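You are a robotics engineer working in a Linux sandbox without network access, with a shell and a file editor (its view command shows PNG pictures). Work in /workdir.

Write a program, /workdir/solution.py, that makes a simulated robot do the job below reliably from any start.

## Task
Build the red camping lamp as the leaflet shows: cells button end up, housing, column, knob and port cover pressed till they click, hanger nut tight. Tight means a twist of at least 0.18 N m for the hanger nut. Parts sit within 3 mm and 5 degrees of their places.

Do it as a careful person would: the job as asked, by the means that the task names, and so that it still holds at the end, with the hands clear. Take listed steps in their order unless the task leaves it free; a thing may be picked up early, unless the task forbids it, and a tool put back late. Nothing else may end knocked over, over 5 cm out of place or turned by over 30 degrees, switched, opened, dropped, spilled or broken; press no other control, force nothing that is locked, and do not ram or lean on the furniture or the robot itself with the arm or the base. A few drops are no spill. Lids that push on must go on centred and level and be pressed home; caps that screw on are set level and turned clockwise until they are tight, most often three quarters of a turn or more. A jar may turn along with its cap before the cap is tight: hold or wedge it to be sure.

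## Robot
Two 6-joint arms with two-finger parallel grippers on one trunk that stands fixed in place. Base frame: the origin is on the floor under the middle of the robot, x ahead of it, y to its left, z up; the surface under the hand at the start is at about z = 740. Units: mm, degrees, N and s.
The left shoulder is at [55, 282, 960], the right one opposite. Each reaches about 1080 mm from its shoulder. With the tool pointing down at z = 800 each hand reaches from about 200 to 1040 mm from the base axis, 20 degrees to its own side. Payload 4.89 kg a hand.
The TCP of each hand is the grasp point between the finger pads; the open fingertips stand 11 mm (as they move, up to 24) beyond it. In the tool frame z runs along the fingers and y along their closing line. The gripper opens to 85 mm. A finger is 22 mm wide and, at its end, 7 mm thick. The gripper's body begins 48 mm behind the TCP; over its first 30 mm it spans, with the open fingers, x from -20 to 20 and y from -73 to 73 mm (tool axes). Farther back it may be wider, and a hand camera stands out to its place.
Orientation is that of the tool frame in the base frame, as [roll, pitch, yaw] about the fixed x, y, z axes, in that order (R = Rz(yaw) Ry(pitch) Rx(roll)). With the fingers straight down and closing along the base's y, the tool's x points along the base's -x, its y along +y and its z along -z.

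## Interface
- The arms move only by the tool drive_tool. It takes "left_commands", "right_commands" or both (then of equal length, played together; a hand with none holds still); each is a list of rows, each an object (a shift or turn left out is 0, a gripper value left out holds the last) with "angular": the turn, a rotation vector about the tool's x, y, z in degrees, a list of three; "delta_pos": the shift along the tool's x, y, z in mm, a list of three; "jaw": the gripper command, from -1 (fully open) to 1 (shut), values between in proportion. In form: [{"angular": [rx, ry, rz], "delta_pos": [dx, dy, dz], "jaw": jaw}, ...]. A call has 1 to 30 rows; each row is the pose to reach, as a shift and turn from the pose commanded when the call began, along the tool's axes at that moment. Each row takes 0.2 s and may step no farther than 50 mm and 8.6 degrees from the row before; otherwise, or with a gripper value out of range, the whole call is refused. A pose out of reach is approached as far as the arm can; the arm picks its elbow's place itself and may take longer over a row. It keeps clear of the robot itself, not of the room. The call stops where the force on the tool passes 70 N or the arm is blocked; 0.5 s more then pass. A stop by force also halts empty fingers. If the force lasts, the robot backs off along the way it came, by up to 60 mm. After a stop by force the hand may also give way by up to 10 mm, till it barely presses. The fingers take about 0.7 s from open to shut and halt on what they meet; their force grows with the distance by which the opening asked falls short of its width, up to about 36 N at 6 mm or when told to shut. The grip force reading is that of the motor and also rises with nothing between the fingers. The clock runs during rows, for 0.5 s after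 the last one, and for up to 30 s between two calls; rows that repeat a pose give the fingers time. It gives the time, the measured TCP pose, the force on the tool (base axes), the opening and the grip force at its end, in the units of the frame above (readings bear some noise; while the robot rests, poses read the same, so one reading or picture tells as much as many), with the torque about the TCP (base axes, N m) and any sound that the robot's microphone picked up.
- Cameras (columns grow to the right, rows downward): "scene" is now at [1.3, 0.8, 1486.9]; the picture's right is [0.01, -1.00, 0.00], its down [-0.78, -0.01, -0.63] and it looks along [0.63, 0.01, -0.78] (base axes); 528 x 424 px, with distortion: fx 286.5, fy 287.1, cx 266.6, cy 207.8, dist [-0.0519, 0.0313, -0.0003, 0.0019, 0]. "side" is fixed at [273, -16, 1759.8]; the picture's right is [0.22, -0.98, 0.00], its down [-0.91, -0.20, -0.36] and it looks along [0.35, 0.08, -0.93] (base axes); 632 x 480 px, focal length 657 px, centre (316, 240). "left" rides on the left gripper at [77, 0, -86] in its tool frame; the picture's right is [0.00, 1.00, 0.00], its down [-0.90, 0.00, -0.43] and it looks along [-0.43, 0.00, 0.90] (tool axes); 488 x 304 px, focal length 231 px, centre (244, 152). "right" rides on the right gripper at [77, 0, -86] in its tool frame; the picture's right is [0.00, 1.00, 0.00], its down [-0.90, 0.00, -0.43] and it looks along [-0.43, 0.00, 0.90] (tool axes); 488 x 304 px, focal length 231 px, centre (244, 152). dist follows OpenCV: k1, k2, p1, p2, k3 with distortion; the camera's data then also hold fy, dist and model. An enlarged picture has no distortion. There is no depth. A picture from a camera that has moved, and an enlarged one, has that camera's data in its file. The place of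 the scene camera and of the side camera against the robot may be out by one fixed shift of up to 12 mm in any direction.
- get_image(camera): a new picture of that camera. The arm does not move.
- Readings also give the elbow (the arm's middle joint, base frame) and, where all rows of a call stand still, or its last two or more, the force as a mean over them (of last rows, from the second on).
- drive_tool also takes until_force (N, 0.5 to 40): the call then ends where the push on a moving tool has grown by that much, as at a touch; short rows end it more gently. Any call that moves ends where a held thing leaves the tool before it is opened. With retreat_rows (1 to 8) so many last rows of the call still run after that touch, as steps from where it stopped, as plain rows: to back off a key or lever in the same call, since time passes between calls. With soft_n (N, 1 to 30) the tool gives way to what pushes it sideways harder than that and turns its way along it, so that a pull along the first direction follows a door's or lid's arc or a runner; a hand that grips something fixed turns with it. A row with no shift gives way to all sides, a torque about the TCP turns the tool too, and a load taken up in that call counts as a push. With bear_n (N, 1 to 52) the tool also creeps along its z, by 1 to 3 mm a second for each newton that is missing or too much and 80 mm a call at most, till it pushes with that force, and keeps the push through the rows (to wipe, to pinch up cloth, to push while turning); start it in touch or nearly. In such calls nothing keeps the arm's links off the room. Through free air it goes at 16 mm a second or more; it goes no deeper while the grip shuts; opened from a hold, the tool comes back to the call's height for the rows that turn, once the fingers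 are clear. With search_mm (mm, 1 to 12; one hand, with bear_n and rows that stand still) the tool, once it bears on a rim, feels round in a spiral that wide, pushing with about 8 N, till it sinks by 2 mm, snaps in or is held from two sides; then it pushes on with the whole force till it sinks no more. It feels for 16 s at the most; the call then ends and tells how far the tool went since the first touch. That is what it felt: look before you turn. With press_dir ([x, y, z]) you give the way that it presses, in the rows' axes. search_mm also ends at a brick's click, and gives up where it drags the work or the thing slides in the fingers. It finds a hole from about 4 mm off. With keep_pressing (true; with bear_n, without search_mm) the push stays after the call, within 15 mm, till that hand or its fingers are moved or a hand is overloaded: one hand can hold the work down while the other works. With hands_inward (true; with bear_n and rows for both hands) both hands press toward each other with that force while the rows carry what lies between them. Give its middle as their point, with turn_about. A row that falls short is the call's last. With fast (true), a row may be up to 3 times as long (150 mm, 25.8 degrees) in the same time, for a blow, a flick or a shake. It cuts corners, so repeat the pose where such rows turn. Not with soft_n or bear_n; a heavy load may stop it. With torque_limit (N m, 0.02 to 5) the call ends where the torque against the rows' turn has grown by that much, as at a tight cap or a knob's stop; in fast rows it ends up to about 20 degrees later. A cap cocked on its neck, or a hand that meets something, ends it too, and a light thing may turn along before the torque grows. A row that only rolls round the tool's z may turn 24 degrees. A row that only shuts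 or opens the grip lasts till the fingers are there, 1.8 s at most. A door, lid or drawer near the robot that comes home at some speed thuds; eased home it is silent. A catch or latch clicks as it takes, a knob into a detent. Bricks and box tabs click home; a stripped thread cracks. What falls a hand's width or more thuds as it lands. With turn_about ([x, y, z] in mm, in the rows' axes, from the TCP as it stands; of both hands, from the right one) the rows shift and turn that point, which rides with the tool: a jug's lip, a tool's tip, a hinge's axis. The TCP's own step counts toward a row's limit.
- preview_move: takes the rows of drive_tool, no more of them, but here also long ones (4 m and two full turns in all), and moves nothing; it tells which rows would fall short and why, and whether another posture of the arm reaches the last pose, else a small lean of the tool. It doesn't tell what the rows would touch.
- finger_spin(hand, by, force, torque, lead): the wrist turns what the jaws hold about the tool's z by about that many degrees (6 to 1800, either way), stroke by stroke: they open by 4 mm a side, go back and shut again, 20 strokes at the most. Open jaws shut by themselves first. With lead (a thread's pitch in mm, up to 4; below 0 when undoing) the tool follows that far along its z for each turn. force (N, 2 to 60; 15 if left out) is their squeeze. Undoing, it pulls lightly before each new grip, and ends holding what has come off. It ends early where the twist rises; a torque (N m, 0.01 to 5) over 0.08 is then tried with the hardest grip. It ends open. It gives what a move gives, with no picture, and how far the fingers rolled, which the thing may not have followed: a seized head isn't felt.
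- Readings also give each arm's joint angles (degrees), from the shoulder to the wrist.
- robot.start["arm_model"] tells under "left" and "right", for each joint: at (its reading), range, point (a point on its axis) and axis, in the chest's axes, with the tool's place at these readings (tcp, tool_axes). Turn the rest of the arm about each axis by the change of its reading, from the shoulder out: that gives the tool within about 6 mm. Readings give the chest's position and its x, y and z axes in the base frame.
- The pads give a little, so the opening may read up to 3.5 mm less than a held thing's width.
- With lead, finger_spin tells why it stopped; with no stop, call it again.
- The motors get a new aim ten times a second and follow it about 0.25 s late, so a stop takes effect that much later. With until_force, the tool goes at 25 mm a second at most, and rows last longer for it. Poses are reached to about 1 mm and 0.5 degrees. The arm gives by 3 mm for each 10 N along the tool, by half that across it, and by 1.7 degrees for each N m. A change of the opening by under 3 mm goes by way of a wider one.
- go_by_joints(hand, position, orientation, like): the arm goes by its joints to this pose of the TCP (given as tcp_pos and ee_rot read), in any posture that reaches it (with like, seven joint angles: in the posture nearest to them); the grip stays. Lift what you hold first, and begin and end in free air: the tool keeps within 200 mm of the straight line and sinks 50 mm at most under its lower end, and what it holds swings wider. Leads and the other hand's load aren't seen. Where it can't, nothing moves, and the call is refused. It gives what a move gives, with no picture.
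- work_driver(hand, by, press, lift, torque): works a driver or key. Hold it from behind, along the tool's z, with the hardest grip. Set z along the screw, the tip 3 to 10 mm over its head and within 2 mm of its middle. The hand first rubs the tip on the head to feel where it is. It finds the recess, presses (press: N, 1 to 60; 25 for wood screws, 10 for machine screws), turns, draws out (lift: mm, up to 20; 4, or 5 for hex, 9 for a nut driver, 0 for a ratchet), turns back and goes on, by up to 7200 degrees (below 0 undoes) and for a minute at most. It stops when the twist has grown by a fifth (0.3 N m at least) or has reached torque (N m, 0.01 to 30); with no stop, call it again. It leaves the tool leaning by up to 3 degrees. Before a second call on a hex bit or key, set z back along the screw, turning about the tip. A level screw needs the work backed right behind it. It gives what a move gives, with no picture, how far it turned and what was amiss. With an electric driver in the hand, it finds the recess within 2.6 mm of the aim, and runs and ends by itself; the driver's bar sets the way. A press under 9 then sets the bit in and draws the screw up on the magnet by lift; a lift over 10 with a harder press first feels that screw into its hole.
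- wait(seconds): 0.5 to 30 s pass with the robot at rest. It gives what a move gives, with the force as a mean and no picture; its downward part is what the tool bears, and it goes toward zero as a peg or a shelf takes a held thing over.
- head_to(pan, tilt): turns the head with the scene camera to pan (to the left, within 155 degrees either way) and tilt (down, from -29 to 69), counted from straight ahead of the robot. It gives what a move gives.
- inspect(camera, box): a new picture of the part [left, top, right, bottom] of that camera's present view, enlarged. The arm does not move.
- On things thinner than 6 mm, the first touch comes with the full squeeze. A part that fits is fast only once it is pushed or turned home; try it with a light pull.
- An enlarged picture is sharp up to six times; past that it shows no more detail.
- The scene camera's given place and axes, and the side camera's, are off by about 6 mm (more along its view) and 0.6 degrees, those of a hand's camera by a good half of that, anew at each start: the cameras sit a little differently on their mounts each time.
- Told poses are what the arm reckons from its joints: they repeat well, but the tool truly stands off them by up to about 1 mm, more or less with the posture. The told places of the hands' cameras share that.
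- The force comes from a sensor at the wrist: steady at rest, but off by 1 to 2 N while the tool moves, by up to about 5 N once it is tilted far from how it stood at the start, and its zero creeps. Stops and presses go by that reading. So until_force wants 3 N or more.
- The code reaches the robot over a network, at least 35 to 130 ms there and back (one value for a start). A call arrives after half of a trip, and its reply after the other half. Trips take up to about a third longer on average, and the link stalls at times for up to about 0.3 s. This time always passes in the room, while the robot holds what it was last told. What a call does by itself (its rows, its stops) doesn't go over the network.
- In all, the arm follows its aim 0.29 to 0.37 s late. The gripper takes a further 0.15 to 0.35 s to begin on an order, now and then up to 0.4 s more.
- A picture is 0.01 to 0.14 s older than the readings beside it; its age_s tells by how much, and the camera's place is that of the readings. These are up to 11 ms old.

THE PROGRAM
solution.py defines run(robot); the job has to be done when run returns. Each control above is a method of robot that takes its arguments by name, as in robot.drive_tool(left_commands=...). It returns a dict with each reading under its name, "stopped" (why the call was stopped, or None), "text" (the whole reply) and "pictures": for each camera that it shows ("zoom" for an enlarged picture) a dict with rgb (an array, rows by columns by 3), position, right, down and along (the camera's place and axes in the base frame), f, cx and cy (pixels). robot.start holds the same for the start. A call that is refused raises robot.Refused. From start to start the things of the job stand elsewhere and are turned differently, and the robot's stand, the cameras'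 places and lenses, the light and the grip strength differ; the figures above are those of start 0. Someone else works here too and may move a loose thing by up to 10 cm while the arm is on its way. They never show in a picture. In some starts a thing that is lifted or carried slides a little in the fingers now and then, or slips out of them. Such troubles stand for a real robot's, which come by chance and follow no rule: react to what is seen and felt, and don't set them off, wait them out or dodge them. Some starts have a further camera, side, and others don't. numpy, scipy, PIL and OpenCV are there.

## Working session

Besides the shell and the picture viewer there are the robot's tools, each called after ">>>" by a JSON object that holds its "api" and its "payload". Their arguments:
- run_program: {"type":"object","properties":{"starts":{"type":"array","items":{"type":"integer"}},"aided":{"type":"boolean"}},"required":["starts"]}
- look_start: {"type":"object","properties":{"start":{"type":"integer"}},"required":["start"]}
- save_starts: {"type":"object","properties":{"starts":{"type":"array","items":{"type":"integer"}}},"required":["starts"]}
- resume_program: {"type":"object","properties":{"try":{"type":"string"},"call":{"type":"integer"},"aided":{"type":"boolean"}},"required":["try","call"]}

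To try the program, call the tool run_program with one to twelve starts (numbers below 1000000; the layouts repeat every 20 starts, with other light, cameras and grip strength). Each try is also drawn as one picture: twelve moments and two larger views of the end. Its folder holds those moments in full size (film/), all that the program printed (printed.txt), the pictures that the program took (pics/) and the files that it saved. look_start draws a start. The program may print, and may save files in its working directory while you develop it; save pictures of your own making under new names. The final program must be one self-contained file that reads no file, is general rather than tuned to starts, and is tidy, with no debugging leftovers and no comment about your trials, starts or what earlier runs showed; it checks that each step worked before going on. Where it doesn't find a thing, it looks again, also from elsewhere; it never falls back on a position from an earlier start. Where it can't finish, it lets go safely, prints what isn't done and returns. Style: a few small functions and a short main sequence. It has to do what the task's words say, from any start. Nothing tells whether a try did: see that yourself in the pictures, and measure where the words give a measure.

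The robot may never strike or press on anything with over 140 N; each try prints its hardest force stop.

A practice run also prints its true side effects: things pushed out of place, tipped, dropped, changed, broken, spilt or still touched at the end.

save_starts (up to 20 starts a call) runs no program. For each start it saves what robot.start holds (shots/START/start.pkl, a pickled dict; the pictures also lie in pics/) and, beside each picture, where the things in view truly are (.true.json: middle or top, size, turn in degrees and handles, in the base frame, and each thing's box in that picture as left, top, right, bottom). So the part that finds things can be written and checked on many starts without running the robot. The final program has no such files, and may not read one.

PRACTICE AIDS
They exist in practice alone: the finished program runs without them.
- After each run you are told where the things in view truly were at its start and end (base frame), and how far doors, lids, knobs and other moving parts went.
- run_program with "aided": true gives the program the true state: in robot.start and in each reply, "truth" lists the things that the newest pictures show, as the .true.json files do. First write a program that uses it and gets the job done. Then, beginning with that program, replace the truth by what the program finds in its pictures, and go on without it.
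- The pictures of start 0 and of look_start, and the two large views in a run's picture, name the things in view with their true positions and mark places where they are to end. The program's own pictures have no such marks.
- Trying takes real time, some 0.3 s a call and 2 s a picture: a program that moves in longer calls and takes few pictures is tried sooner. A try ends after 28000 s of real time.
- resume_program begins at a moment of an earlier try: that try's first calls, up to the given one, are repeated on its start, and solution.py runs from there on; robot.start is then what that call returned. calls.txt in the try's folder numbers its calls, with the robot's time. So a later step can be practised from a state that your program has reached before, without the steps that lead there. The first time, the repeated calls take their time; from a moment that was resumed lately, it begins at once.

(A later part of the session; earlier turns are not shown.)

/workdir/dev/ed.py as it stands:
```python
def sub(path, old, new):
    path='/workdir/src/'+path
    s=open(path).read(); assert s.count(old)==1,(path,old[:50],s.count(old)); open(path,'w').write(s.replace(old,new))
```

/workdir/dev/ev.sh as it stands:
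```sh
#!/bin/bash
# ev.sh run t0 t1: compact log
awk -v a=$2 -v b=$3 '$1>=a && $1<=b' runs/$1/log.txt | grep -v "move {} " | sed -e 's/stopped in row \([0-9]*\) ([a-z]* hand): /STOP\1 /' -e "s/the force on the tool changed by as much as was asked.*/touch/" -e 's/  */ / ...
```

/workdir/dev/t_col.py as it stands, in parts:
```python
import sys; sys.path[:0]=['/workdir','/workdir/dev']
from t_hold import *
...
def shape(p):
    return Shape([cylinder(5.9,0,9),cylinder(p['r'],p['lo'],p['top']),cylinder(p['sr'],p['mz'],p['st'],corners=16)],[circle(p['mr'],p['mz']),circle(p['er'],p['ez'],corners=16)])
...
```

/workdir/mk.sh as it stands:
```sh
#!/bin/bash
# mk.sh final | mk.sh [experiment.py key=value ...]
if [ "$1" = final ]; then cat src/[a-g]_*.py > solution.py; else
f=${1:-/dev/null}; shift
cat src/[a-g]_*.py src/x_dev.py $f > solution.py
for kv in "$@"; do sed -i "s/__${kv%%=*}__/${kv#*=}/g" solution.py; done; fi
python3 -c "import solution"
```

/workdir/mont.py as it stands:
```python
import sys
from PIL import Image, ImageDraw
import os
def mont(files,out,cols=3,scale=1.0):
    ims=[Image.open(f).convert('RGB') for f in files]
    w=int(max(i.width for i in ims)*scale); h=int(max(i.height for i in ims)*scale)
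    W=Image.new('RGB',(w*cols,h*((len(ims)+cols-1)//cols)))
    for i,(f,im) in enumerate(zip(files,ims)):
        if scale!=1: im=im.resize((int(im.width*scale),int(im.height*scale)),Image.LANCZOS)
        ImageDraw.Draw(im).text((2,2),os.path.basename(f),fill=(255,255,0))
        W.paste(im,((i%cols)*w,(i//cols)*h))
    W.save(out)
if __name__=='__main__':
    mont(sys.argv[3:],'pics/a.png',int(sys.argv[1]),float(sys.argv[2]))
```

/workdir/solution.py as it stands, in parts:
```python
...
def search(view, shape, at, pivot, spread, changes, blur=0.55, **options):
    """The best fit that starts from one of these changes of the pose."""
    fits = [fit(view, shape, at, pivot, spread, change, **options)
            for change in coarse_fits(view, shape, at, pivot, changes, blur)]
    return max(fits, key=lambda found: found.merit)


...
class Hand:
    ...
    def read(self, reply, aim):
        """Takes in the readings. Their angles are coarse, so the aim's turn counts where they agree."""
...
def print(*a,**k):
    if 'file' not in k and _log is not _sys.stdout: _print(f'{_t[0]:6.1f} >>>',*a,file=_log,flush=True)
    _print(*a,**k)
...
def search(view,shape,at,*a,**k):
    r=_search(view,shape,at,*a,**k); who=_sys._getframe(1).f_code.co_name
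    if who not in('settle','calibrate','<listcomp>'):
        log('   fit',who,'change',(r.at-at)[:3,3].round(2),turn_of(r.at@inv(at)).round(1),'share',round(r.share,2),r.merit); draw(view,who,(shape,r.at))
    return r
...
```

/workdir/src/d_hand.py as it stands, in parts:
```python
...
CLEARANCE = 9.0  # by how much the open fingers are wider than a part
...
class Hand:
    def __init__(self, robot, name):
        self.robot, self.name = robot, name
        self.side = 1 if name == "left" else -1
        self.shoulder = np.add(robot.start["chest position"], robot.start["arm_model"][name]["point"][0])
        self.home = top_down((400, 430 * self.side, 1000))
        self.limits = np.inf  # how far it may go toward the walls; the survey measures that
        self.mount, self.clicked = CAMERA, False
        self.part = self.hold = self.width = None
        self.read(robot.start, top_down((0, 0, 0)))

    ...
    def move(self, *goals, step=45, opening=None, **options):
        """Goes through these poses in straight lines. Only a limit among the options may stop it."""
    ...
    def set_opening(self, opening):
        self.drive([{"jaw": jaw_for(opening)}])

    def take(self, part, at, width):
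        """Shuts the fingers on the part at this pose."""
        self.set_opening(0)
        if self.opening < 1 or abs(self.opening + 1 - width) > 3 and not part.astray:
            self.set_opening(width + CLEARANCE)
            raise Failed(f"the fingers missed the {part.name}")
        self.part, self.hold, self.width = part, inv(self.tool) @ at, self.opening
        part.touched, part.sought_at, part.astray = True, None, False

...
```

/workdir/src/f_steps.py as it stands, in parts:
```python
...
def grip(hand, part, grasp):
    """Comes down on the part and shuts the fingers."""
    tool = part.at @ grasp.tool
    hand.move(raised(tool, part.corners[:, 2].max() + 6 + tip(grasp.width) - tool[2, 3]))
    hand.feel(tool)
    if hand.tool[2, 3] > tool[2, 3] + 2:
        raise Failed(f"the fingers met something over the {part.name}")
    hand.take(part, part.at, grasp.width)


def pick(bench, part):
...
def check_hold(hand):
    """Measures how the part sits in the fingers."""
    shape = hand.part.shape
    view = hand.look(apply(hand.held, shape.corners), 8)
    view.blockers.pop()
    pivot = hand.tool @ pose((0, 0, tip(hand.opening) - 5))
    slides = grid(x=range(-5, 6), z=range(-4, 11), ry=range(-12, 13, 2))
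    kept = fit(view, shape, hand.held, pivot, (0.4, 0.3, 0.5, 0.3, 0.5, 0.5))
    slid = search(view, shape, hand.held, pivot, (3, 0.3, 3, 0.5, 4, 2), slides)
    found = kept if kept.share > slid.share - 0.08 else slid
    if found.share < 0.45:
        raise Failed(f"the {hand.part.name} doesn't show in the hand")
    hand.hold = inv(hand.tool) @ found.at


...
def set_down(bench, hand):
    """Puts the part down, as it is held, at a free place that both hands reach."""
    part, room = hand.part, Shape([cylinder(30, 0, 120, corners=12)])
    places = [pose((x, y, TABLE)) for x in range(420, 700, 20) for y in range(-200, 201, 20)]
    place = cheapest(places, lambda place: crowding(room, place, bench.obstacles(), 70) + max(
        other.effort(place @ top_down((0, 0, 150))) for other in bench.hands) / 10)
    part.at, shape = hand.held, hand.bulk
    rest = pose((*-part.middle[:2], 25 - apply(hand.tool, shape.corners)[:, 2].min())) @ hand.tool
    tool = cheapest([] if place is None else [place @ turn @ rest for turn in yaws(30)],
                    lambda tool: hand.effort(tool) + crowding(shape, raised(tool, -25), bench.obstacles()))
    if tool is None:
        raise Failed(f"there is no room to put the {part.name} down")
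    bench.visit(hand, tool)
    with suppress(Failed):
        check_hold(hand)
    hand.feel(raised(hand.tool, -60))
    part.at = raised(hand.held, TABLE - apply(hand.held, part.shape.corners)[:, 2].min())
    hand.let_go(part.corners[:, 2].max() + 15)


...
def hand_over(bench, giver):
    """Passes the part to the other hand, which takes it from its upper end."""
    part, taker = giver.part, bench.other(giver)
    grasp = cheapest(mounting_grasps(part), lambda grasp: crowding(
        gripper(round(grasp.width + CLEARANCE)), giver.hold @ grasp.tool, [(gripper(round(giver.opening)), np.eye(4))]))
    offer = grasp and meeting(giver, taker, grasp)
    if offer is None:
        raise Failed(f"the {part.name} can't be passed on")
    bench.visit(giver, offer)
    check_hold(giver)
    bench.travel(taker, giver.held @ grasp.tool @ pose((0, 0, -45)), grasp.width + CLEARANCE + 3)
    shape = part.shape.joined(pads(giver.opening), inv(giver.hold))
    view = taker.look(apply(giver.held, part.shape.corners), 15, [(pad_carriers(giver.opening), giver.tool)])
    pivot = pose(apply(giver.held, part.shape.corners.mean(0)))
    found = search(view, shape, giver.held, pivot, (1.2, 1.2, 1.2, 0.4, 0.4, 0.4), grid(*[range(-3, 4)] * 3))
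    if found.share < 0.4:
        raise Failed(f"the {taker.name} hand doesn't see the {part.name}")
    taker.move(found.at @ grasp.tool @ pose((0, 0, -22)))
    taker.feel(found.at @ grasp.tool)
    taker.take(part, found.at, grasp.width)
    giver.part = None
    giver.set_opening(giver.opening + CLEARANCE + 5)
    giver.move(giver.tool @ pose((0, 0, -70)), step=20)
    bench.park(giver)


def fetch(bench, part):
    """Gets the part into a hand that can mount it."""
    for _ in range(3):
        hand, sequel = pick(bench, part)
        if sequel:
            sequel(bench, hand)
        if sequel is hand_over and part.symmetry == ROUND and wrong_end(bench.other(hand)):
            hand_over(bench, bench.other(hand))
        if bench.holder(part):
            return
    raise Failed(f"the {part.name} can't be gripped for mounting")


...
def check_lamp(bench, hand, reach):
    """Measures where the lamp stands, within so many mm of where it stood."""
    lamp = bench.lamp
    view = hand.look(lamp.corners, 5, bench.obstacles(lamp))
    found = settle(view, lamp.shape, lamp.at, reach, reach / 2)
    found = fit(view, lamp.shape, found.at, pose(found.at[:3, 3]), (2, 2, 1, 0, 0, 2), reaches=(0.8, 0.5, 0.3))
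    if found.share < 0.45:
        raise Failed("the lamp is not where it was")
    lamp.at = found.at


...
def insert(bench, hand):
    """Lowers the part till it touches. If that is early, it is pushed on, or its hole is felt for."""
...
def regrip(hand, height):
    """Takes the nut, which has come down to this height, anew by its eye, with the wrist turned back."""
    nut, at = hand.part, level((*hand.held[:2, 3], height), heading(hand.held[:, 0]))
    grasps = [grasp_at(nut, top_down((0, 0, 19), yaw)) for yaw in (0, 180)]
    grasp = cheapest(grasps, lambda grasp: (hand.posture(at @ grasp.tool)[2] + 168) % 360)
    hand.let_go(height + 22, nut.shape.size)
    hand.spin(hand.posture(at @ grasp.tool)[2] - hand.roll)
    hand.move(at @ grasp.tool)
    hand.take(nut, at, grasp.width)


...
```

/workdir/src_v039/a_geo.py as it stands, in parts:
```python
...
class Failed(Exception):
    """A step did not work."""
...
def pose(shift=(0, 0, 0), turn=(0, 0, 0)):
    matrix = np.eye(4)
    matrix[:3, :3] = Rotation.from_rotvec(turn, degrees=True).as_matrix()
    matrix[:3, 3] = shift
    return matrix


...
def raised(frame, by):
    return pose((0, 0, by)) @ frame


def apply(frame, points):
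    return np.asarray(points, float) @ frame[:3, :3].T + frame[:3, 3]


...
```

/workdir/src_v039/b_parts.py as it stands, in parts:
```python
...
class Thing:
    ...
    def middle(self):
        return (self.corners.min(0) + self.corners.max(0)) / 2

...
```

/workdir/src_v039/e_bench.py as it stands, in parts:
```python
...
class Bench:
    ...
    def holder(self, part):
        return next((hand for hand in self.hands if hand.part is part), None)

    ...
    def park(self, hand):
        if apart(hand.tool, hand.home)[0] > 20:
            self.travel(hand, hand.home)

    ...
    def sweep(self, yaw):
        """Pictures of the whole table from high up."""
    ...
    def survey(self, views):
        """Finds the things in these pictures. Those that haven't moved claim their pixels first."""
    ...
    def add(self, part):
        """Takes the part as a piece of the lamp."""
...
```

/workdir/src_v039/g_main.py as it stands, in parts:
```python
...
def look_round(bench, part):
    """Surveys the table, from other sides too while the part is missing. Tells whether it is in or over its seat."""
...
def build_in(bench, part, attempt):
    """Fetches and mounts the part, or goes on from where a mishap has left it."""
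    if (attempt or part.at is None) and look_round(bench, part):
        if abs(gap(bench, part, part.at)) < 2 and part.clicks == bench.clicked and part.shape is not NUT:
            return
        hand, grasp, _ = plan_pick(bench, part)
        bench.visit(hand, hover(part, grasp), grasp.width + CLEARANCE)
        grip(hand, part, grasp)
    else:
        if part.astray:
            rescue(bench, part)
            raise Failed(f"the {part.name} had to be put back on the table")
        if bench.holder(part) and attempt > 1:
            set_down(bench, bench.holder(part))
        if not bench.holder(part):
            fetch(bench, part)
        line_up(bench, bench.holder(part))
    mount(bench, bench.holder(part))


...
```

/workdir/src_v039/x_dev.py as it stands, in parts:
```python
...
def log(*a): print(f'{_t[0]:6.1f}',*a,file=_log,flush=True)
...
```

View /workdir/pics/a.png

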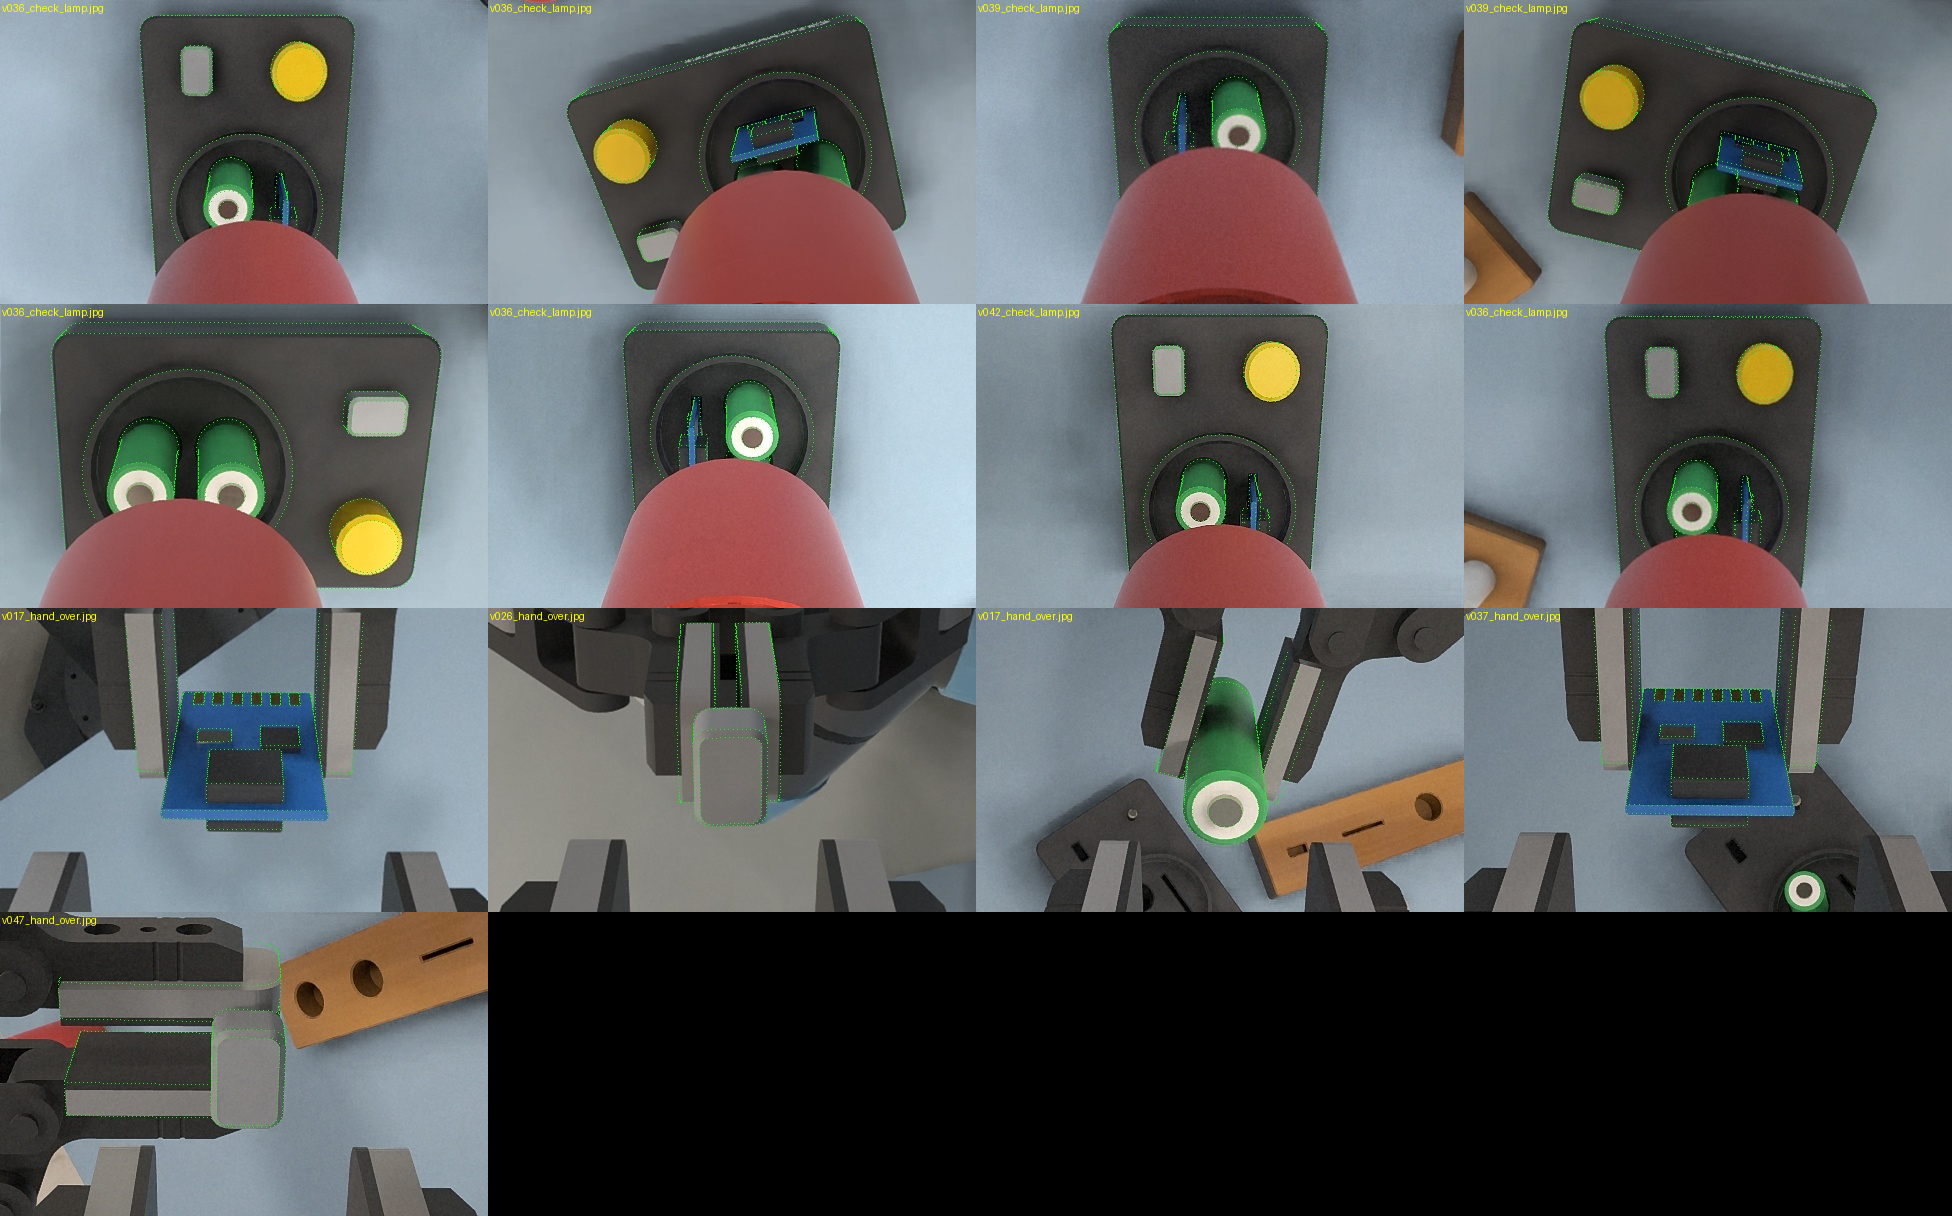

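```bash
cd /workdir; grep -H "recognise board" runs/02[4-9]*/log.txt runs/03[0-4]*/log.txt | awk '{print $1,$2,$(NF-1),$NF}' | sed 's/runs.0//; s/_start/:/; s/.log.txt://' | tr '\n' ','; grep -H "board" runs/02[4-9]*/printed.txt runs/03[0-4]*/printed.txt | cut -c1-150 | head -20; ls runs/02[4-9]*/*rec_board* runs/03[0-4]*/*rec_board* | wc -l
```

```text
27:26 486.4 0.9 327,27:26 567.0 0.89 317,27:26 667.6 0.88 326,27:26 695.0 0.93 376,27:26 824.3 0.96 401,27:26 829.0 0.94 382,27:26 966.2 0.96 403,27:26 971.0 0.91 363,27:27 338.4 0.89 321,27:27 439.4 0.96 401,28:27 341.2 0.89 320,28:27 465.6 0.3 -70,28:27 553.7 0.28 -89,28:27 640.6 0.43 -30,28:27 696.8 0.88 319,28:27 700.9 0.88 310,28:31 350.3 0.83 274,28:31 482.4 0.59 29,28:31 489.5 0.82 275,28:31 493.9 0.77 221,28:32 350.4 0.87 326,28:32 549.1 0.31 -70,28:32 623.5 0.22 -113,28:32 698.0 0.22 -110,28:32 769.9 0.36 -57,28:32 819.9 0.89 316,30:24 279.8 0.89 320,30:33 406.8 0.81 249,30:33 428.5 0.86 295,30:33 527.3 0.89 326,30:33 548.6 0.86 311,31:204 347.8 0.89 321,31:204 417.1 0.97 354,31:206 368.2 0.86 301,31:206 443.3 0.85 290,31:211 495.6 0.88 311,31:211 572.0 0.91 354,31:219 317.0 0.86 311,31:219 403.3 0.91 357,runs/026_start26/printed.txt:Not mounted: second cell, board, port cover, knob, housing, column, ring, cone, diffuser, hood, nut
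runs/026_start27/printed.txt:Not mounted: first cell, second cell, board, port cover, knob, housing, column, ring, cone, diffuser, hood, nut
runs/026_start31/printed.txt:Not mounted: first cell, second cell, board, port cover, knob, housing, column, ring, cone, diffuser, hood, nut
runs/026_start32/printed.txt:Not mounted: first cell, second cell, board, port cover, knob, housing, column, ring, cone, diffuser, hood, nut
runs/027_start26/printed.txt:Mishap: the board slipped out.
runs/027_start26/printed.txt:DROP board from 136 off 27 [([-102.0, 6.0, 3.0], 'tilt', 84, 'foot', -4)]
runs/027_start26/printed.txt:Mishap: the board didn't go home.
runs/027_start26/printed.txt:Mishap: the board didn't go home.
runs/027_start26/printed.txt:Mishap: the board slipped out.
runs/027_start26/printed.txt:Mishap: no hand can get at the board.
runs/027_start26/printed.txt:Mishap: no hand can get at the board.
runs/027_start26/printed.txt:Not mounted: board, port cover, knob, housing, column, ring, cone, diffuser, hood, nut
runs/027_start27/printed.txt:DROP board from 137 off 8 [([-10.0, -117.0, 3.0], 'tilt', 84, 'foot', -4)]
runs/028_start27/printed.txt:DROP board from 137 off 8 [([-255.0, -27.0, 15.0], 'tilt', 90, 'foot', 0)]
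runs/028_start27/printed.txt:Mishap: the board is not where it was.
runs/028_start27/printed.txt:Mishap: the board is not where it was.
runs/028_start27/printed.txt:Mishap: the board is not where it was.
runs/028_start31/printed.txt:DROP board from 137 off 8 [([-11.0, -7.0, 53.0], 'tilt', 3, 'foot', 26)]
runs/028_start32/printed.txt:DROP board from 136 off 26 [([-365.0, 29.0, 15.0], 'tilt', 90, 'foot', 0)]
runs/028_start32/printed.txt:Mishap: the board is not where it was.
39
```

```bash
cd /workdir; python3 mont.py 8 0.48 $(ls runs/02[4-9]*/*rec_board* runs/03[0-4]*/*rec_board*); grep -h "DROP board\|LAY board" runs/02[6-9]*/printed.txt runs/03[0-4]*/printed.txt | cut -c1-140
```

```text
DROP board from 136 off 27 [([-102.0, 6.0, 3.0], 'tilt', 84, 'foot', -4)]
DROP board from 137 off 8 [([-10.0, -117.0, 3.0], 'tilt', 84, 'foot', -4)]
DROP board from 137 off 8 [([-255.0, -27.0, 15.0], 'tilt', 90, 'foot', 0)]
DROP board from 137 off 8 [([-11.0, -7.0, 53.0], 'tilt', 3, 'foot', 26)]
DROP board from 136 off 26 [([-365.0, 29.0, 15.0], 'tilt', 90, 'foot', 0)]
DROP board [495, -125] z4 tilt84 went 24
DROP board [446, -100] z4 tilt84 went 96
DROP board [547, -221] z4 tilt84 went 21
DROP board from 278 [549, -30] z4 tilt84
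DROP board from 151 [756, 93] z4 tilt84
DROP board from 149 [723, 187] z4 tilt84
DROP board from 238 [491, -209] z4 tilt84
```

View /workdir/pics/a.png

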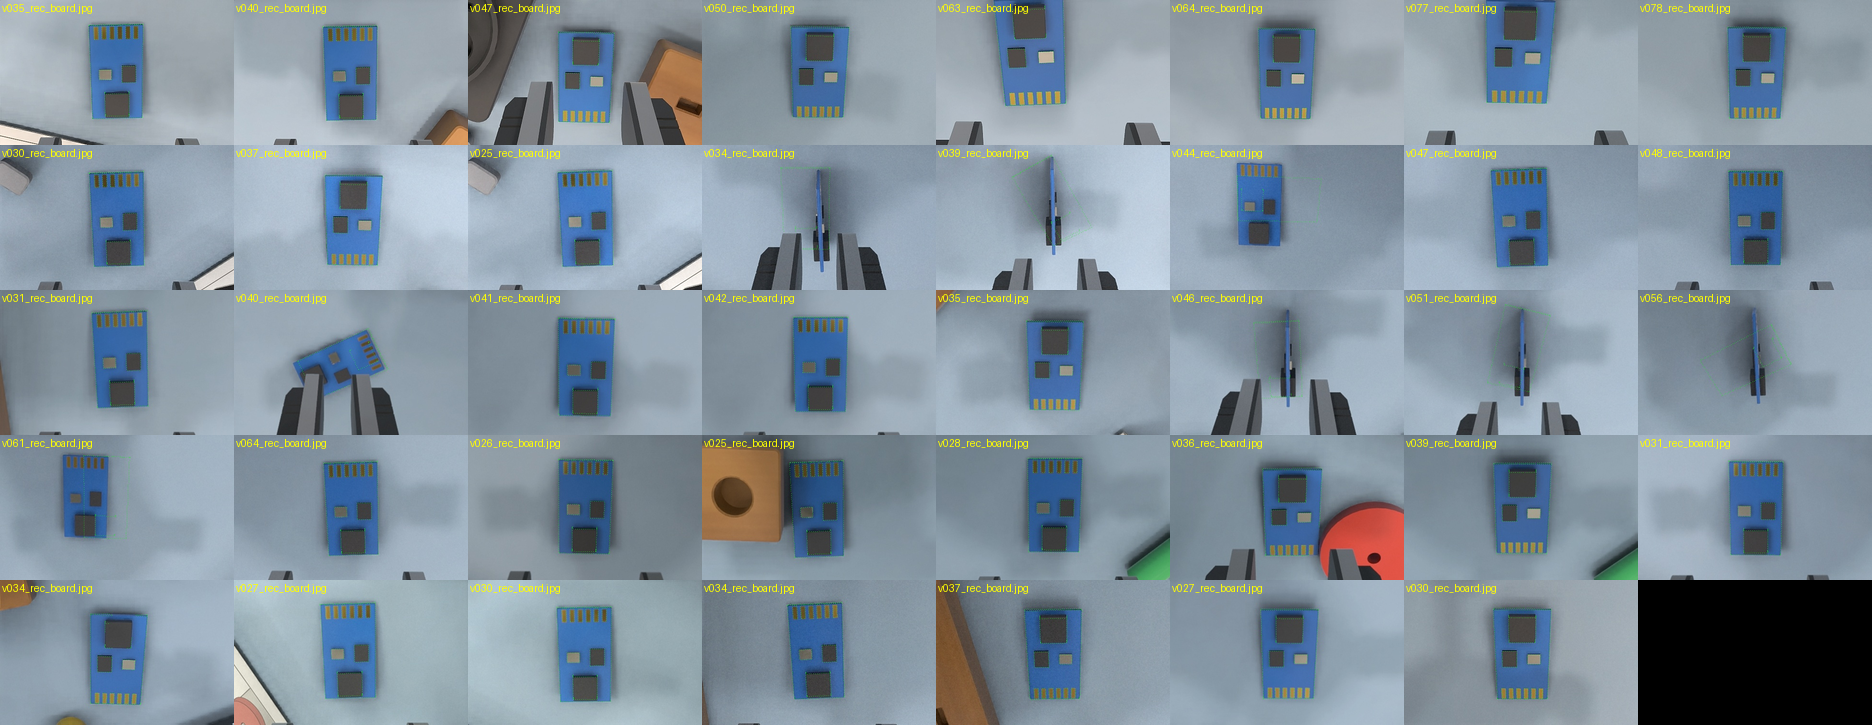

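```bash
cd /workdir; python3 - <<'E'
import sys; sys.path.insert(0,'/workdir/dev')
from ed import sub
sub('d_hand.py','''    def take(self, part, at, width):
        """Shuts the fingers on the part at this pose."""
        self.set_opening(0)
        if self.opening < 1 or abs(self.opening + 1 - width) > 3 and not part.astray:
            self.set_opening(width + CLEARANCE)
            raise Failed(f"the fingers missed the {part.name}")
        self.part, self.hold, self.width = part, inv(self.tool) @ at, self.opening
''','''    def take(self, part, at, grasp):
        """Shuts the fingers on the part at this pose, which centres it between them."""
        self.set_opening(0)
        if self.opening < 1 or abs(self.opening + 1 - grasp.width) > 3 and not part.astray:
            self.set_opening(grasp.width + CLEARANCE)
            raise Failed(f"the fingers missed the {part.name}")
        self.part, self.hold, self.width, self.stance = part, inv(self.tool) @ at, self.opening, self.tool
        self.hold[1, 3] = inv(grasp.tool)[1, 3]
''')
sub('d_hand.py','''        self.part = self.hold = self.width = None
''','''        self.part = self.hold = self.width = None  # what it holds, its pose in the tool's frame and its width
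        self.stance = None  # a pose of the tool in which that part can be put down
''')
sub('f_steps.py','''        raise Failed(f"the fingers met something over the {part.name}")
    hand.take(part, part.at, grasp.width)''','''        raise Failed(f"the fingers met something over the {part.name}")
    hand.take(part, part.at, grasp)''')
sub('f_steps.py','''    hand.take(part, part.at, grasp.width)
    hand.move(raised(hand.tool, 25), step=10)
    set_down''','''    hand.take(part, part.at, grasp)
    hand.move(raised(hand.tool, 25), step=10)
    set_down''')
sub('f_steps.py','hand.take(nut, at, grasp.width)','hand.take(nut, at, grasp)')
sub('f_steps.py','''    taker.take(part, found.at, grasp.width)
    giver.part = None
    giver.set_opening(giver.opening + CLEARANCE + 5)
    giver.move(giver.tool @ pose((0, 0, -70)), step=20)
    bench.park(giver)
''','''    try:
        taker.take(part, found.at, grasp)
        giver.part, taker.stance = None, taker.home
    finally:
        free = giver if taker.part else taker
        free.set_opening(free.opening + CLEARANCE + 5)
        free.move(free.tool @ pose((0, 0, -70)), step=20)
    bench.park(giver)
''')
sub('f_steps.py','''    """Puts the part down, as it is held, at a free place that both hands reach."""''','''    """Puts the part down at a free place that both hands reach."""''')
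sub('f_steps.py','''    part.at, shape = hand.held, hand.bulk
    rest = pose((*-part.middle[:2], 25 - apply(hand.tool, shape.corners)[:, 2].min())) @ hand.tool
''','''    part.at, shape = hand.stance @ hand.hold, hand.bulk
    rest = pose((*-part.middle[:2], 25 - apply(hand.stance, shape.corners)[:, 2].min())) @ hand.stance
''')
sub('f_steps.py','ry=range(-12, 13, 2))','ry=range(-12, 13, 2), rz=(-2, 0, 2))')
sub('f_steps.py','''    if found.share < 0.45:
        raise Failed("the lamp is not where it was")''','''    if found.share < 0.45:
        bench.survey(bench.sweep(0))
        raise Failed("the lamp is not where it was")''')
sub('f_steps.py','''"""Measures where the lamp stands, within so many mm of where it stood."""''','''"""Measures where the lamp stands, within so many mm of where it stood, or else surveys the table anew."""''')
sub('g_main.py','''    if (attempt or part.at is None) and look_round(bench, part):''','''    if bench.holder(part):
        with suppress(Failed):
            set_down(bench, bench.holder(part))
    if (attempt or part.at is None) and look_round(bench, part):''')
sub('g_main.py','''        if bench.holder(part) and attempt > 1:
            set_down(bench, bench.holder(part))
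''','')
E
grep -n "take\b\|\.take(" dev/e1[12].py; cat dev/e11.py dev/e12.py; sed -n '/^def build_in/,/^def persist/p' src/g_main.py
```

```text
TN={'base':'lamp base','first cell':'green cell','second cell':'green cell','board':'circuit board','knob':'yellow knob','housing':'red housing','column':'light column','ring':'cooling ring','cone':'reflector cone','diffuser':'white diffuser','hood':'red hood','nut':'hanger nut'}
_drop={}; _tv=Bench.travel
def _travel(b,h,goal,opening=None):
    p=h.part
    if p and p.name not in _drop:
        rng=np.random.default_rng(int(abs(h.robot.start['left_tcp_pos'][0])*10)+b.parts.index(p)+__OFF__*100)
        _drop[p.name]=1
        if rng.uniform()<__P__:
            path=h.swing(b.overhead(h,h.tool,h.bulk),b.overhead(h,goal,h.bulk)); k=int(rng.uniform()*len(path))
            _tv(b,h,path[max(0,k-1)]); w=h.opening; z=h.held[2,3]-TABLE; h.part=None
            h.move(*path[k:k+3],opening=w+14); h.robot.wait(seconds=2)
            tr={}; globals()["_truth"]=tr
            for c in('scene',h.name):
                for t in h.robot.get_image(camera=c)['truth']:
                    if t['name']==TN.get(p.name,p.name): tr[tuple(t['centre'])]=t
            print('DROP',p.name,'from',round(z),*[f"{[round(x) for x in t['centre'][:2]]} z{t['centre'][2]-740:.0f} tilt{t['tilt']}" for t in tr.values()])
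            raise Failed('dropped')
    _tv(b,h,goal,opening)
Bench.travel=_travel
TN={'base':'lamp base','first cell':'green cell','second cell':'green cell','board':'circuit board','knob':'yellow knob','housing':'red housing','column':'light column','ring':'cooling ring','cone':'reflector cone','diffuser':'white diffuser','hood':'red hood','nut':'hanger nut'}
_lie=[False]; _r2=recognise
def recognise(v,t):
    r=_r2(v,t)
    if _lie[0] and isinstance(t,Part) and abs(r.at[2,2])<.3:
        m=(9+84.2) if t.shape is COLUMN else t.shape.corners[:,2].max(); log('   LIE')
        return Fit(r.at@pose((0,0,m),(180,0,0)),r.share,r.merit)
    return r
_we=wrong_end
def wrong_end(h):
    r=_we(h); print('WRONG_END',h.part.name,'lied',_lie[0],'said',r); return r
def get(b,p,again):
    if again or p.at is None: look_round(b,p)
    if p.astray: rescue(b,p); raise Failed('rescued')
    if not b.holder(p): fetch(b,p)
    h=b.holder(p); b.park(b.other(h)); b.travel(h,top_down((520,100*h.side,950))); check_hold(h)
def truth(h,p):
    tr={}
    for c in ('scene',h.name):
        for t in h.robot.get_image(camera=c)['truth']:
            if t['name']==TN.get(p.name,p.name): tr[tuple(t['centre'])]=t
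    return [f"{[round(x) for x in t['centre'][:2]]} z{t['centre'][2]-740:.0f} tilt{t['tilt']}" for t in tr.values()]
def run(robot):
    b=Bench(robot); rng=np.random.default_rng(int(abs(robot.start['left_tcp_pos'][0])*10)+__OFF__)
    for h in b.hands: get_ready(b,h,False)
    for p in b.parts:
        if p.name.split()[-1] not in '__WHO__'.split(',') or p.name=='second cell': continue
        try:
            _lie[0]=False
            persist(lambda again:get(b,p,again),3)
            for k in range(2):
                h=b.holder(p); c=np.array([440,rng.uniform(-100,60),TABLE+50+p.shape.size/2])
                tool=level((0,0,0),rng.uniform(-60,60))@pose(turn=(0,-55,0))@h.tool; tool=pose(c-apply(tool@h.hold,p.shape.corners.mean(0)))@tool
                b.visit(h,raised(tool,30)); h.feel(raised(tool,TABLE+3-apply(tool,h.bulk.corners)[:,2].min()))
                w=h.opening; h.part=None; h.set_opening(w+14); h.robot.wait(seconds=1); h.move(h.tool@pose((0,0,-60))); b.park(h)
                print('LAID',p.name,*truth(h,p))
                _lie[0]=k==0
                persist(lambda again:get(b,p,True),3)
                print('HELD',p.name,*truth(b.holder(p),p))
            set_down(b,b.holder(p))
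        except Failed as e:
            print('LOST',p.name,e)
            for h in b.hands:
                if h.part: h.part=None; h.set_opening(85)
def build_in(bench, part, attempt):
    """Fetches and mounts the part, or goes on from where a mishap has left it."""
    if bench.holder(part):
        with suppress(Failed):
            set_down(bench, bench.holder(part))
    if (attempt or part.at is None) and look_round(bench, part):
        if abs(gap(bench, part, part.at)) < 2 and part.clicks == bench.clicked and part.shape is not NUT:
            return
        hand, grasp, _ = plan_pick(bench, part)
        bench.visit(hand, hover(part, grasp), grasp.width + CLEARANCE)
        grip(hand, part, grasp)
    else:
        if part.astray:
            rescue(bench, part)
            raise Failed(f"the {part.name} had to be put back on the table")
        if not bench.holder(part):
            fetch(bench, part)
        line_up(bench, bench.holder(part))
    mount(bench, bench.holder(part))


def persist(step, attempts=12):
```

```bash
cd /workdir; cat > dev/e14.py <<'E'

# experiment: one mishap for each part while it is held
_done=set()
def once(key):
    if key in _done: return False
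    _done.add(key); return True
_ch=check_hold
def check_hold(h):
    if _sys._getframe(1).f_code.co_name=='hand_over' and once(('giver',h.part.name)): raise Failed('FAKE giver')
    _ch(h)
_tk=Hand.take
def _take(self,part,at,grasp):
    if _sys._getframe(1).f_code.co_name=='hand_over' and once(('taker',part.name)): raise Failed('FAKE taker')
    _tk(self,part,at,grasp)
Hand.take=_take
_lu2=line_up
def line_up(b,h):
    if h.part.name in('knob','diffuser') and once(('lamp',h.part.name)): b.lamp.at=pose((-30,50,0))@b.lamp.at; log('   SHIFTED')
    _lu2(b,h)
    if h.part.name in('first cell','board','column','housing','nut','cone') and once(('up',h.part.name)): raise Failed('FAKE lined up')
E
./mk.sh dev/e14.py; cp -r src src_v040
```

```text
(no output)
```

>>> {"api": "run_program", "payload": {"starts": [193,154,158]}}

```text
start 193: the program ran to its end; ended at 2419 s after 1244 calls; force stops 0; side effects: none; picture: runs/040_start193/film.png
truly, at the start (base frame, mm): lamp base middle [509.0, 17.0, 758.0], turned -177.0 degrees; green cell middle [618.0, 393.0, 773.0], turned 15.0 degrees; green cell middle [612.0, 35.0, 773.0], turned -130.0 degrees; circuit board middle [606.0, 306.0, 744.0], turned 80.0 degrees; cooling ring middle [702.0, -226.0, 746.0], turned -1.0 degrees; reflector cone middle [536.0, -184.0, 749.0], turned 53.0 degrees; white diffuser middle [691.0, -157.0, 777.0], turned 169.0 degrees; red hood middle [497.0, -102.0, 746.0], turned 176.0 degrees; red housing middle [666.0, 507.0, 772.0], turned 114.0 degrees; yellow knob middle [676.0, 185.0, 748.0], turned 138.0 degrees; port cover middle [620.0, 162.0, 746.0], turned 85.0 degrees; light column middle [610.0, -100.0, 799.0], turned -76.0 degrees; hanger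 nut middle [411.0, -333.0, 759.0], turned -98.0 degrees; cell stand middle [565.0, 193.0, 751.0], turned -104.0 degrees; column stand middle [610.0, -100.0, 748.0], turned -76.0 degrees; leaflet middle [880.0, 8.0, 873.0], turned -91.0 degrees
truly, at the end (base frame, mm): lamp base middle [513.0, 18.0, 758.0], turned -175.0 degrees; green cell middle [519.0, 12.0, 779.0], turned 4.0 degrees; green cell middle [544.0, 13.0, 779.0], turned -147.0 degrees; circuit board middle [530.0, 33.0, 778.0], turned 5.0 degrees; cooling ring middle [531.0, 19.0, 832.0], turned -39.0 degrees; reflector cone middle [531.0, 20.0, 848.0], turned 177.0 degrees; white diffuser middle [531.0, 19.0, 863.0], turned 168.0 degrees; red hood middle [531.0, 19.0, 907.0], turned -179.0 degrees; red housing middle [531.0, 20.0, 799.0], turned 105.0 degrees; yellow knob middle [471.0, 35.0, 774.0], turned 113.0 degrees; port cover middle [475.0, -5.0, 768.0], turned 4.0 degrees; light column middle [531.0, 20.0, 870.0], turned -71.0 degrees; hanger nut middle [531.0, 20.0, 932.0], turned -160.0 degrees; cell stand middle [565.0, 193.0, 751.0], turned -104.0 degrees
Mishap: FAKE lined up.
Mishap: FAKE giver.
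Mishap: FAKE taker.
Mishap: FAKE lined up.
Mishap: FAKE giver.
Mishap: FAKE taker.
Mishap: the lamp is not where it was.
Mishap: FAKE lined up.
Mishap: FAKE lined up.
Mishap: FAKE lined up.
Mishap: the lamp is not where it was.
Mishap: the nut slipped out.
Mishap: the left hand finds no free way.
Mishap: the nut had to be put back on the table.
Mishap: FAKE giver.
Mishap: FAKE taker.
Mishap: FAKE lined up.
The lamp is built.

start 154: the program ran to its end; ended at 1993 s after 1011 calls; force stops 0; side effects: none; picture: runs/040_start154/film.png
truly, at the start (base frame, mm): lamp base middle [716.0, 41.0, 758.0], turned -124.0 degrees; green cell middle [641.0, 291.0, 773.0], turned 36.0 degrees; green cell middle [734.0, 250.0, 773.0], turned 101.0 degrees; circuit board middle [856.0, 137.0, 744.0], turned 178.0 degrees; cooling ring middle [865.0, -82.0, 746.0], turned 100.0 degrees; reflector cone middle [545.0, -189.0, 749.0], turned -78.0 degrees; white diffuser middle [837.0, -349.0, 777.0], turned 79.0 degrees; red hood middle [723.0, -202.0, 746.0], turned 53.0 degrees; red housing middle [758.0, 415.0, 772.0], turned 70.0 degrees; yellow knob middle [611.0, 7.0, 748.0], turned -36.0 degrees; port cover middle [659.0, -118.0, 748.0], turned 7.0 degrees; light column middle [726.0, -86.0, 799.0], turned -76.0 degrees; hanger nut middle [607.0, -105.0, 759.0], turned -155.0 degrees; cell stand middle [630.0, 239.0, 751.0], turned -60.0 degrees; column stand middle [726.0, -86.0, 748.0], turned -76.0 degrees
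truly, at the end (base frame, mm): lamp base middle [716.0, 41.0, 758.0], turned -124.0 degrees; green cell middle [739.0, 63.0, 779.0], turned -13.0 degrees; green cell middle [725.0, 42.0, 779.0], turned 172.0 degrees; circuit board middle [714.0, 64.0, 778.0], turned 56.0 degrees; cooling ring middle [725.0, 56.0, 832.0], turned 101.0 degrees; reflector cone middle [725.0, 56.0, 848.0], turned -33.0 degrees; white diffuser middle [726.0, 56.0, 863.0], turned 105.0 degrees; red hood middle [726.0, 55.0, 907.0], turned 65.0 degrees; red housing middle [726.0, 56.0, 799.0], turned 36.0 degrees; yellow knob middle [677.0, 19.0, 774.0], turned 4.0 degrees; port cover middle [710.0, -3.0, 768.0], turned -124.0 degrees; light column middle [726.0, 56.0, 870.0], turned -65.0 degrees; hanger nut middle [726.0, 56.0, 932.0], turned 71.0 degrees; cell stand middle [630.0, 239.0, 751.0], turned -60.0 degrees
Mishap: FAKE lined up.
Mishap: FAKE giver.
Mishap: FAKE taker.
Mishap: FAKE lined up.
Mishap: FAKE giver.
Mishap: FAKE taker.
Mishap: the lamp is not where it was.
Mishap: FAKE lined up.
Mishap: FAKE lined up.
Mishap: FAKE lined up.
Mishap: the lamp is not where it was.
Mishap: FAKE lined up.
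The lamp is built.

start 158: the program ran to its end; ended at 1702 s after 911 calls; force stops 0; side effects: none; picture: runs/040_start158/film.png
truly, at the start (base frame, mm): lamp base middle [805.0, -127.0, 758.0], turned -178.0 degrees; green cell middle [551.0, 315.0, 773.0], turned -9.0 degrees; green cell middle [853.0, 100.0, 773.0], turned -13.0 degrees; circuit board middle [782.0, 232.0, 744.0], turned -18.0 degrees; cooling ring middle [766.0, -282.0, 746.0], turned -88.0 degrees; reflector cone middle [617.0, -194.0, 749.0], turned 107.0 degrees; white diffuser middle [700.0, 3.0, 777.0], turned -60.0 degrees; red hood middle [794.0, 41.0, 746.0], turned -7.0 degrees; red housing middle [538.0, 386.0, 772.0], turned -56.0 degrees; yellow knob middle [775.0, 407.0, 748.0], turned 129.0 degrees; port cover middle [830.0, 212.0, 748.0], turned -174.0 degrees; light column middle [591.0, -27.0, 799.0], turned -129.0 degrees; hanger nut middle [528.0, -144.0, 759.0], turned -51.0 degrees; cell stand middle [705.0, 245.0, 751.0], turned -90.0 degrees; column stand middle [591.0, -27.0, 748.0], turned -129.0 degrees
truly, at the end (base frame, mm): lamp base middle [807.0, -126.0, 758.0], turned -179.0 degrees; green cell middle [837.0, -132.0, 779.0], turned -23.0 degrees; green cell middle [812.0, -133.0, 779.0], turned -72.0 degrees; circuit board middle [824.0, -111.0, 778.0], turned 1.0 degrees; cooling ring middle [825.0, -125.0, 832.0], turned -72.0 degrees; reflector cone middle [825.0, -125.0, 848.0], turned 119.0 degrees; white diffuser middle [825.0, -126.0, 863.0], turned -89.0 degrees; red hood middle [824.0, -126.0, 907.0], turned -21.0 degrees; red housing middle [825.0, -126.0, 799.0], turned -145.0 degrees; yellow knob middle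 [766.0, -106.0, 774.0], turned 56.0 degrees; port cover middle [767.0, -146.0, 768.0], turned -179.0 degrees; light column middle [825.0, -126.0, 870.0], turned -113.0 degrees; hanger nut middle [825.0, -126.0, 932.0], turned 89.0 degrees; cell stand middle [705.0, 245.0, 751.0], turned -90.0 degrees
Mishap: FAKE lined up.
Mishap: FAKE giver.
Mishap: FAKE taker.
Mishap: FAKE lined up.
Mishap: the lamp is not where it was.
Mishap: FAKE lined up.
Mishap: FAKE lined up.
Mishap: FAKE lined up.
Mishap: the lamp is not where it was.
Mishap: FAKE lined up.
The lamp is built.
```

```bash
cd /workdir; t=$(grep "nut slipped" runs/040_start193/log.txt | awk '{print int($1)}'); dev/ev.sh 040_start193 $((t-30)) $((t+260)) "recognise base\|find_on_lamp\|check_lamp" 250 | grep -v "set_opening" | head -40
```

```text
1592.6 r press {'bear_n': 10} [527.5 18.6 921.9] roll -1 F [-1.4 -1.7 9.5] Mz 0.04 w 58.0 
1592.6 pressed hood gap -0.9
1595.6 fit mount change [ 0.57 -0.47 -1.13] [-0.1 0.1 -0.6] share 0.88 416
1595.6 plan nut right None w 27.1 d 24.4 lean 0 cost -0.9 at [ 409. -334. 759.]
1599.7 recognise nut [ 410.44 -333.4 740.01] [-0. 0. 81.8] off [1. 0.8 0. ] 0.74 176
1613.5 r move {'until_force': 4} [ 410.3 -333.2 766.6] err [-0.1 0.2 0.3] roll 15 F [ 0.3 -0.3 0.1] Mz 0.04 w 36.7 
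1621.8 >>> Mishap: the nut slipped out.
1654.6 survey leafl[880 7] base[509 16] stand[564 192] nut[ 378 -383] stand[ 609 -101]
1665.4 plan nut left None w 27.1 d 24.4 lean 0 cost 1.7 at [ 378. -383. 759.]
1665.4 >>> Mishap: the left hand finds no free way.
1704.6 survey leafl[880 7] base[509 17] stand[564 192] nut[ 378 -389]! stand[ 609 -101]
1715.2 find_astray 0.69 middle [ 380. -394. 747.]
1715.2 trace 1 table rating 0.71 ('astray', 'nut', ([144., 402., 12.]), 'tilt', (118.0))
1715.2 plan nut right set_down w 30.1 d 5.3 lean 20 cost 1.5 at [ 378. -389. 752.]
1738.9 r move {'until_force': 4} [ 381.7 -386.2 774.6] err [ 0.8 -0.1 0.1] roll 37 F [ 0.3 -0.2 0.1] Mz 0.04 w 39.2 
1740.2 r move {'until_force': 4} [ 381.6 -386.4 766.8] err [ 0.7 -0.2 0.2] roll 37 F [0.6 0.1 0. ] Mz 0.06 w 39.2 
1751.8 fit check_hold change [-0.24 0.47 0.21] [ 0.4 -0.9 0.1] share 0.49 -5
1751.8 fit check_hold change [-1.25 0.14 0.76] [ 3.3 -6. 0.2] share 0.68 105
1754.7 r move {'until_force': 4} [676.9 122. 767.1] err [ 0.1 -0.1 28.8] roll 8 F [ 0.4 -0.9 1.7] Mz -0.01 w 28.4 STOP10 touch
1757.5 >>> Mishap: the nut had to be put back on the table.
1792.4 survey leafl[880 7] base[509 17] stand[564 192] nut[673 119] stand[ 609 -101]
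1804.0 plan nut left None w 27.1 d 24.4 lean 0 cost 0.2 at [673. 119. 759.]
1817.1 recognise nut [664.7 119.04 757.54] [80.7 92.9 61.5] off [-8.8 0.5 17.5] 0.5 2
1817.1 plan nut left hand_over w 28.1 d 13.7 lean 0 cost 1.1 at [680. 120. 755.]
1831.5 recognise nut [664.79 118.62 757.58] [81.2 92.3 61.1] off [ 0.1 -0.4 0. ] 0.56 42
1843.0 l move {'until_force': 4} [661. 118.3 770.2] err [-0.1 0.1 -0.2] roll 157 F [-0.2 0.2 -1. ] Mz 0.01 w 36.7 
1855.0 >>> Mishap: FAKE giver.
1860.2 fit check_hold change [ 0.47 -0.15 -0.21] [ 0. -0. -0.4] share 0.57 46
1860.2 fit check_hold change [ 1. -0.37 -2.29] [ 1.7 4.1 -0.5] share 0.64 99
1862.7 l move {'until_force': 4} [ 496.7 -147.6 770.1] err [ 0.1 0. 35.4] roll -19 F [ 0.7 -0.6 0.1] Mz 0.01 w 27.2 STOP8 touch
```

```bash
cd /workdir; ./mk.sh final; wc -l solution.py; awk 'length>120' solution.py | wc -l; python3 -m pyflakes solution.py 2>&1 | head; python3 - <<'E'
import ast,re,collections
s=open('/workdir/solution.py').read(); t=ast.parse(s)
names=[n.name for n in ast.walk(t) if isinstance(n,(ast.FunctionDef,ast.ClassDef))]
names+=[x.id for n in t.body if isinstance(n,ast.Assign) for y in n.targets for x in ast.walk(y) if isinstance(x,ast.Name)]
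print('unused:',[n for n in names if len(re.findall(r'\b'+n+r'\b',s))<2])
print('longest functions:',sorted(((n.end_lineno-n.lineno+1,n.name) for n in ast.walk(t) if isinstance(n,ast.FunctionDef)),reverse=True)[:6])
print([l.strip() for l in s.split('\n') if re.search(r'open\(|truth|pickle|log\(|print\(',l)])
E
cat > dev/chk.py <<'E'
E
rm dev/chk.py
```

```text
1402 solution.py
0
python3.13: No module named pyflakes
unused: ['run']
longest functions: [(27, 'hand_over'), (25, 'line_up'), (25, 'fit'), (23, 'look_round'), (20, 'mount'), (19, 'build_in')]
['red, green, blue = np.log(self.smooth + 4).transpose(2, 0, 1)', 'print(f"Mishap: {mishap}.")', 'print("The lamp is built.")', 'print("Not mounted:", ", ".join(part.name for part in bench.parts if part in bench.things))']
```

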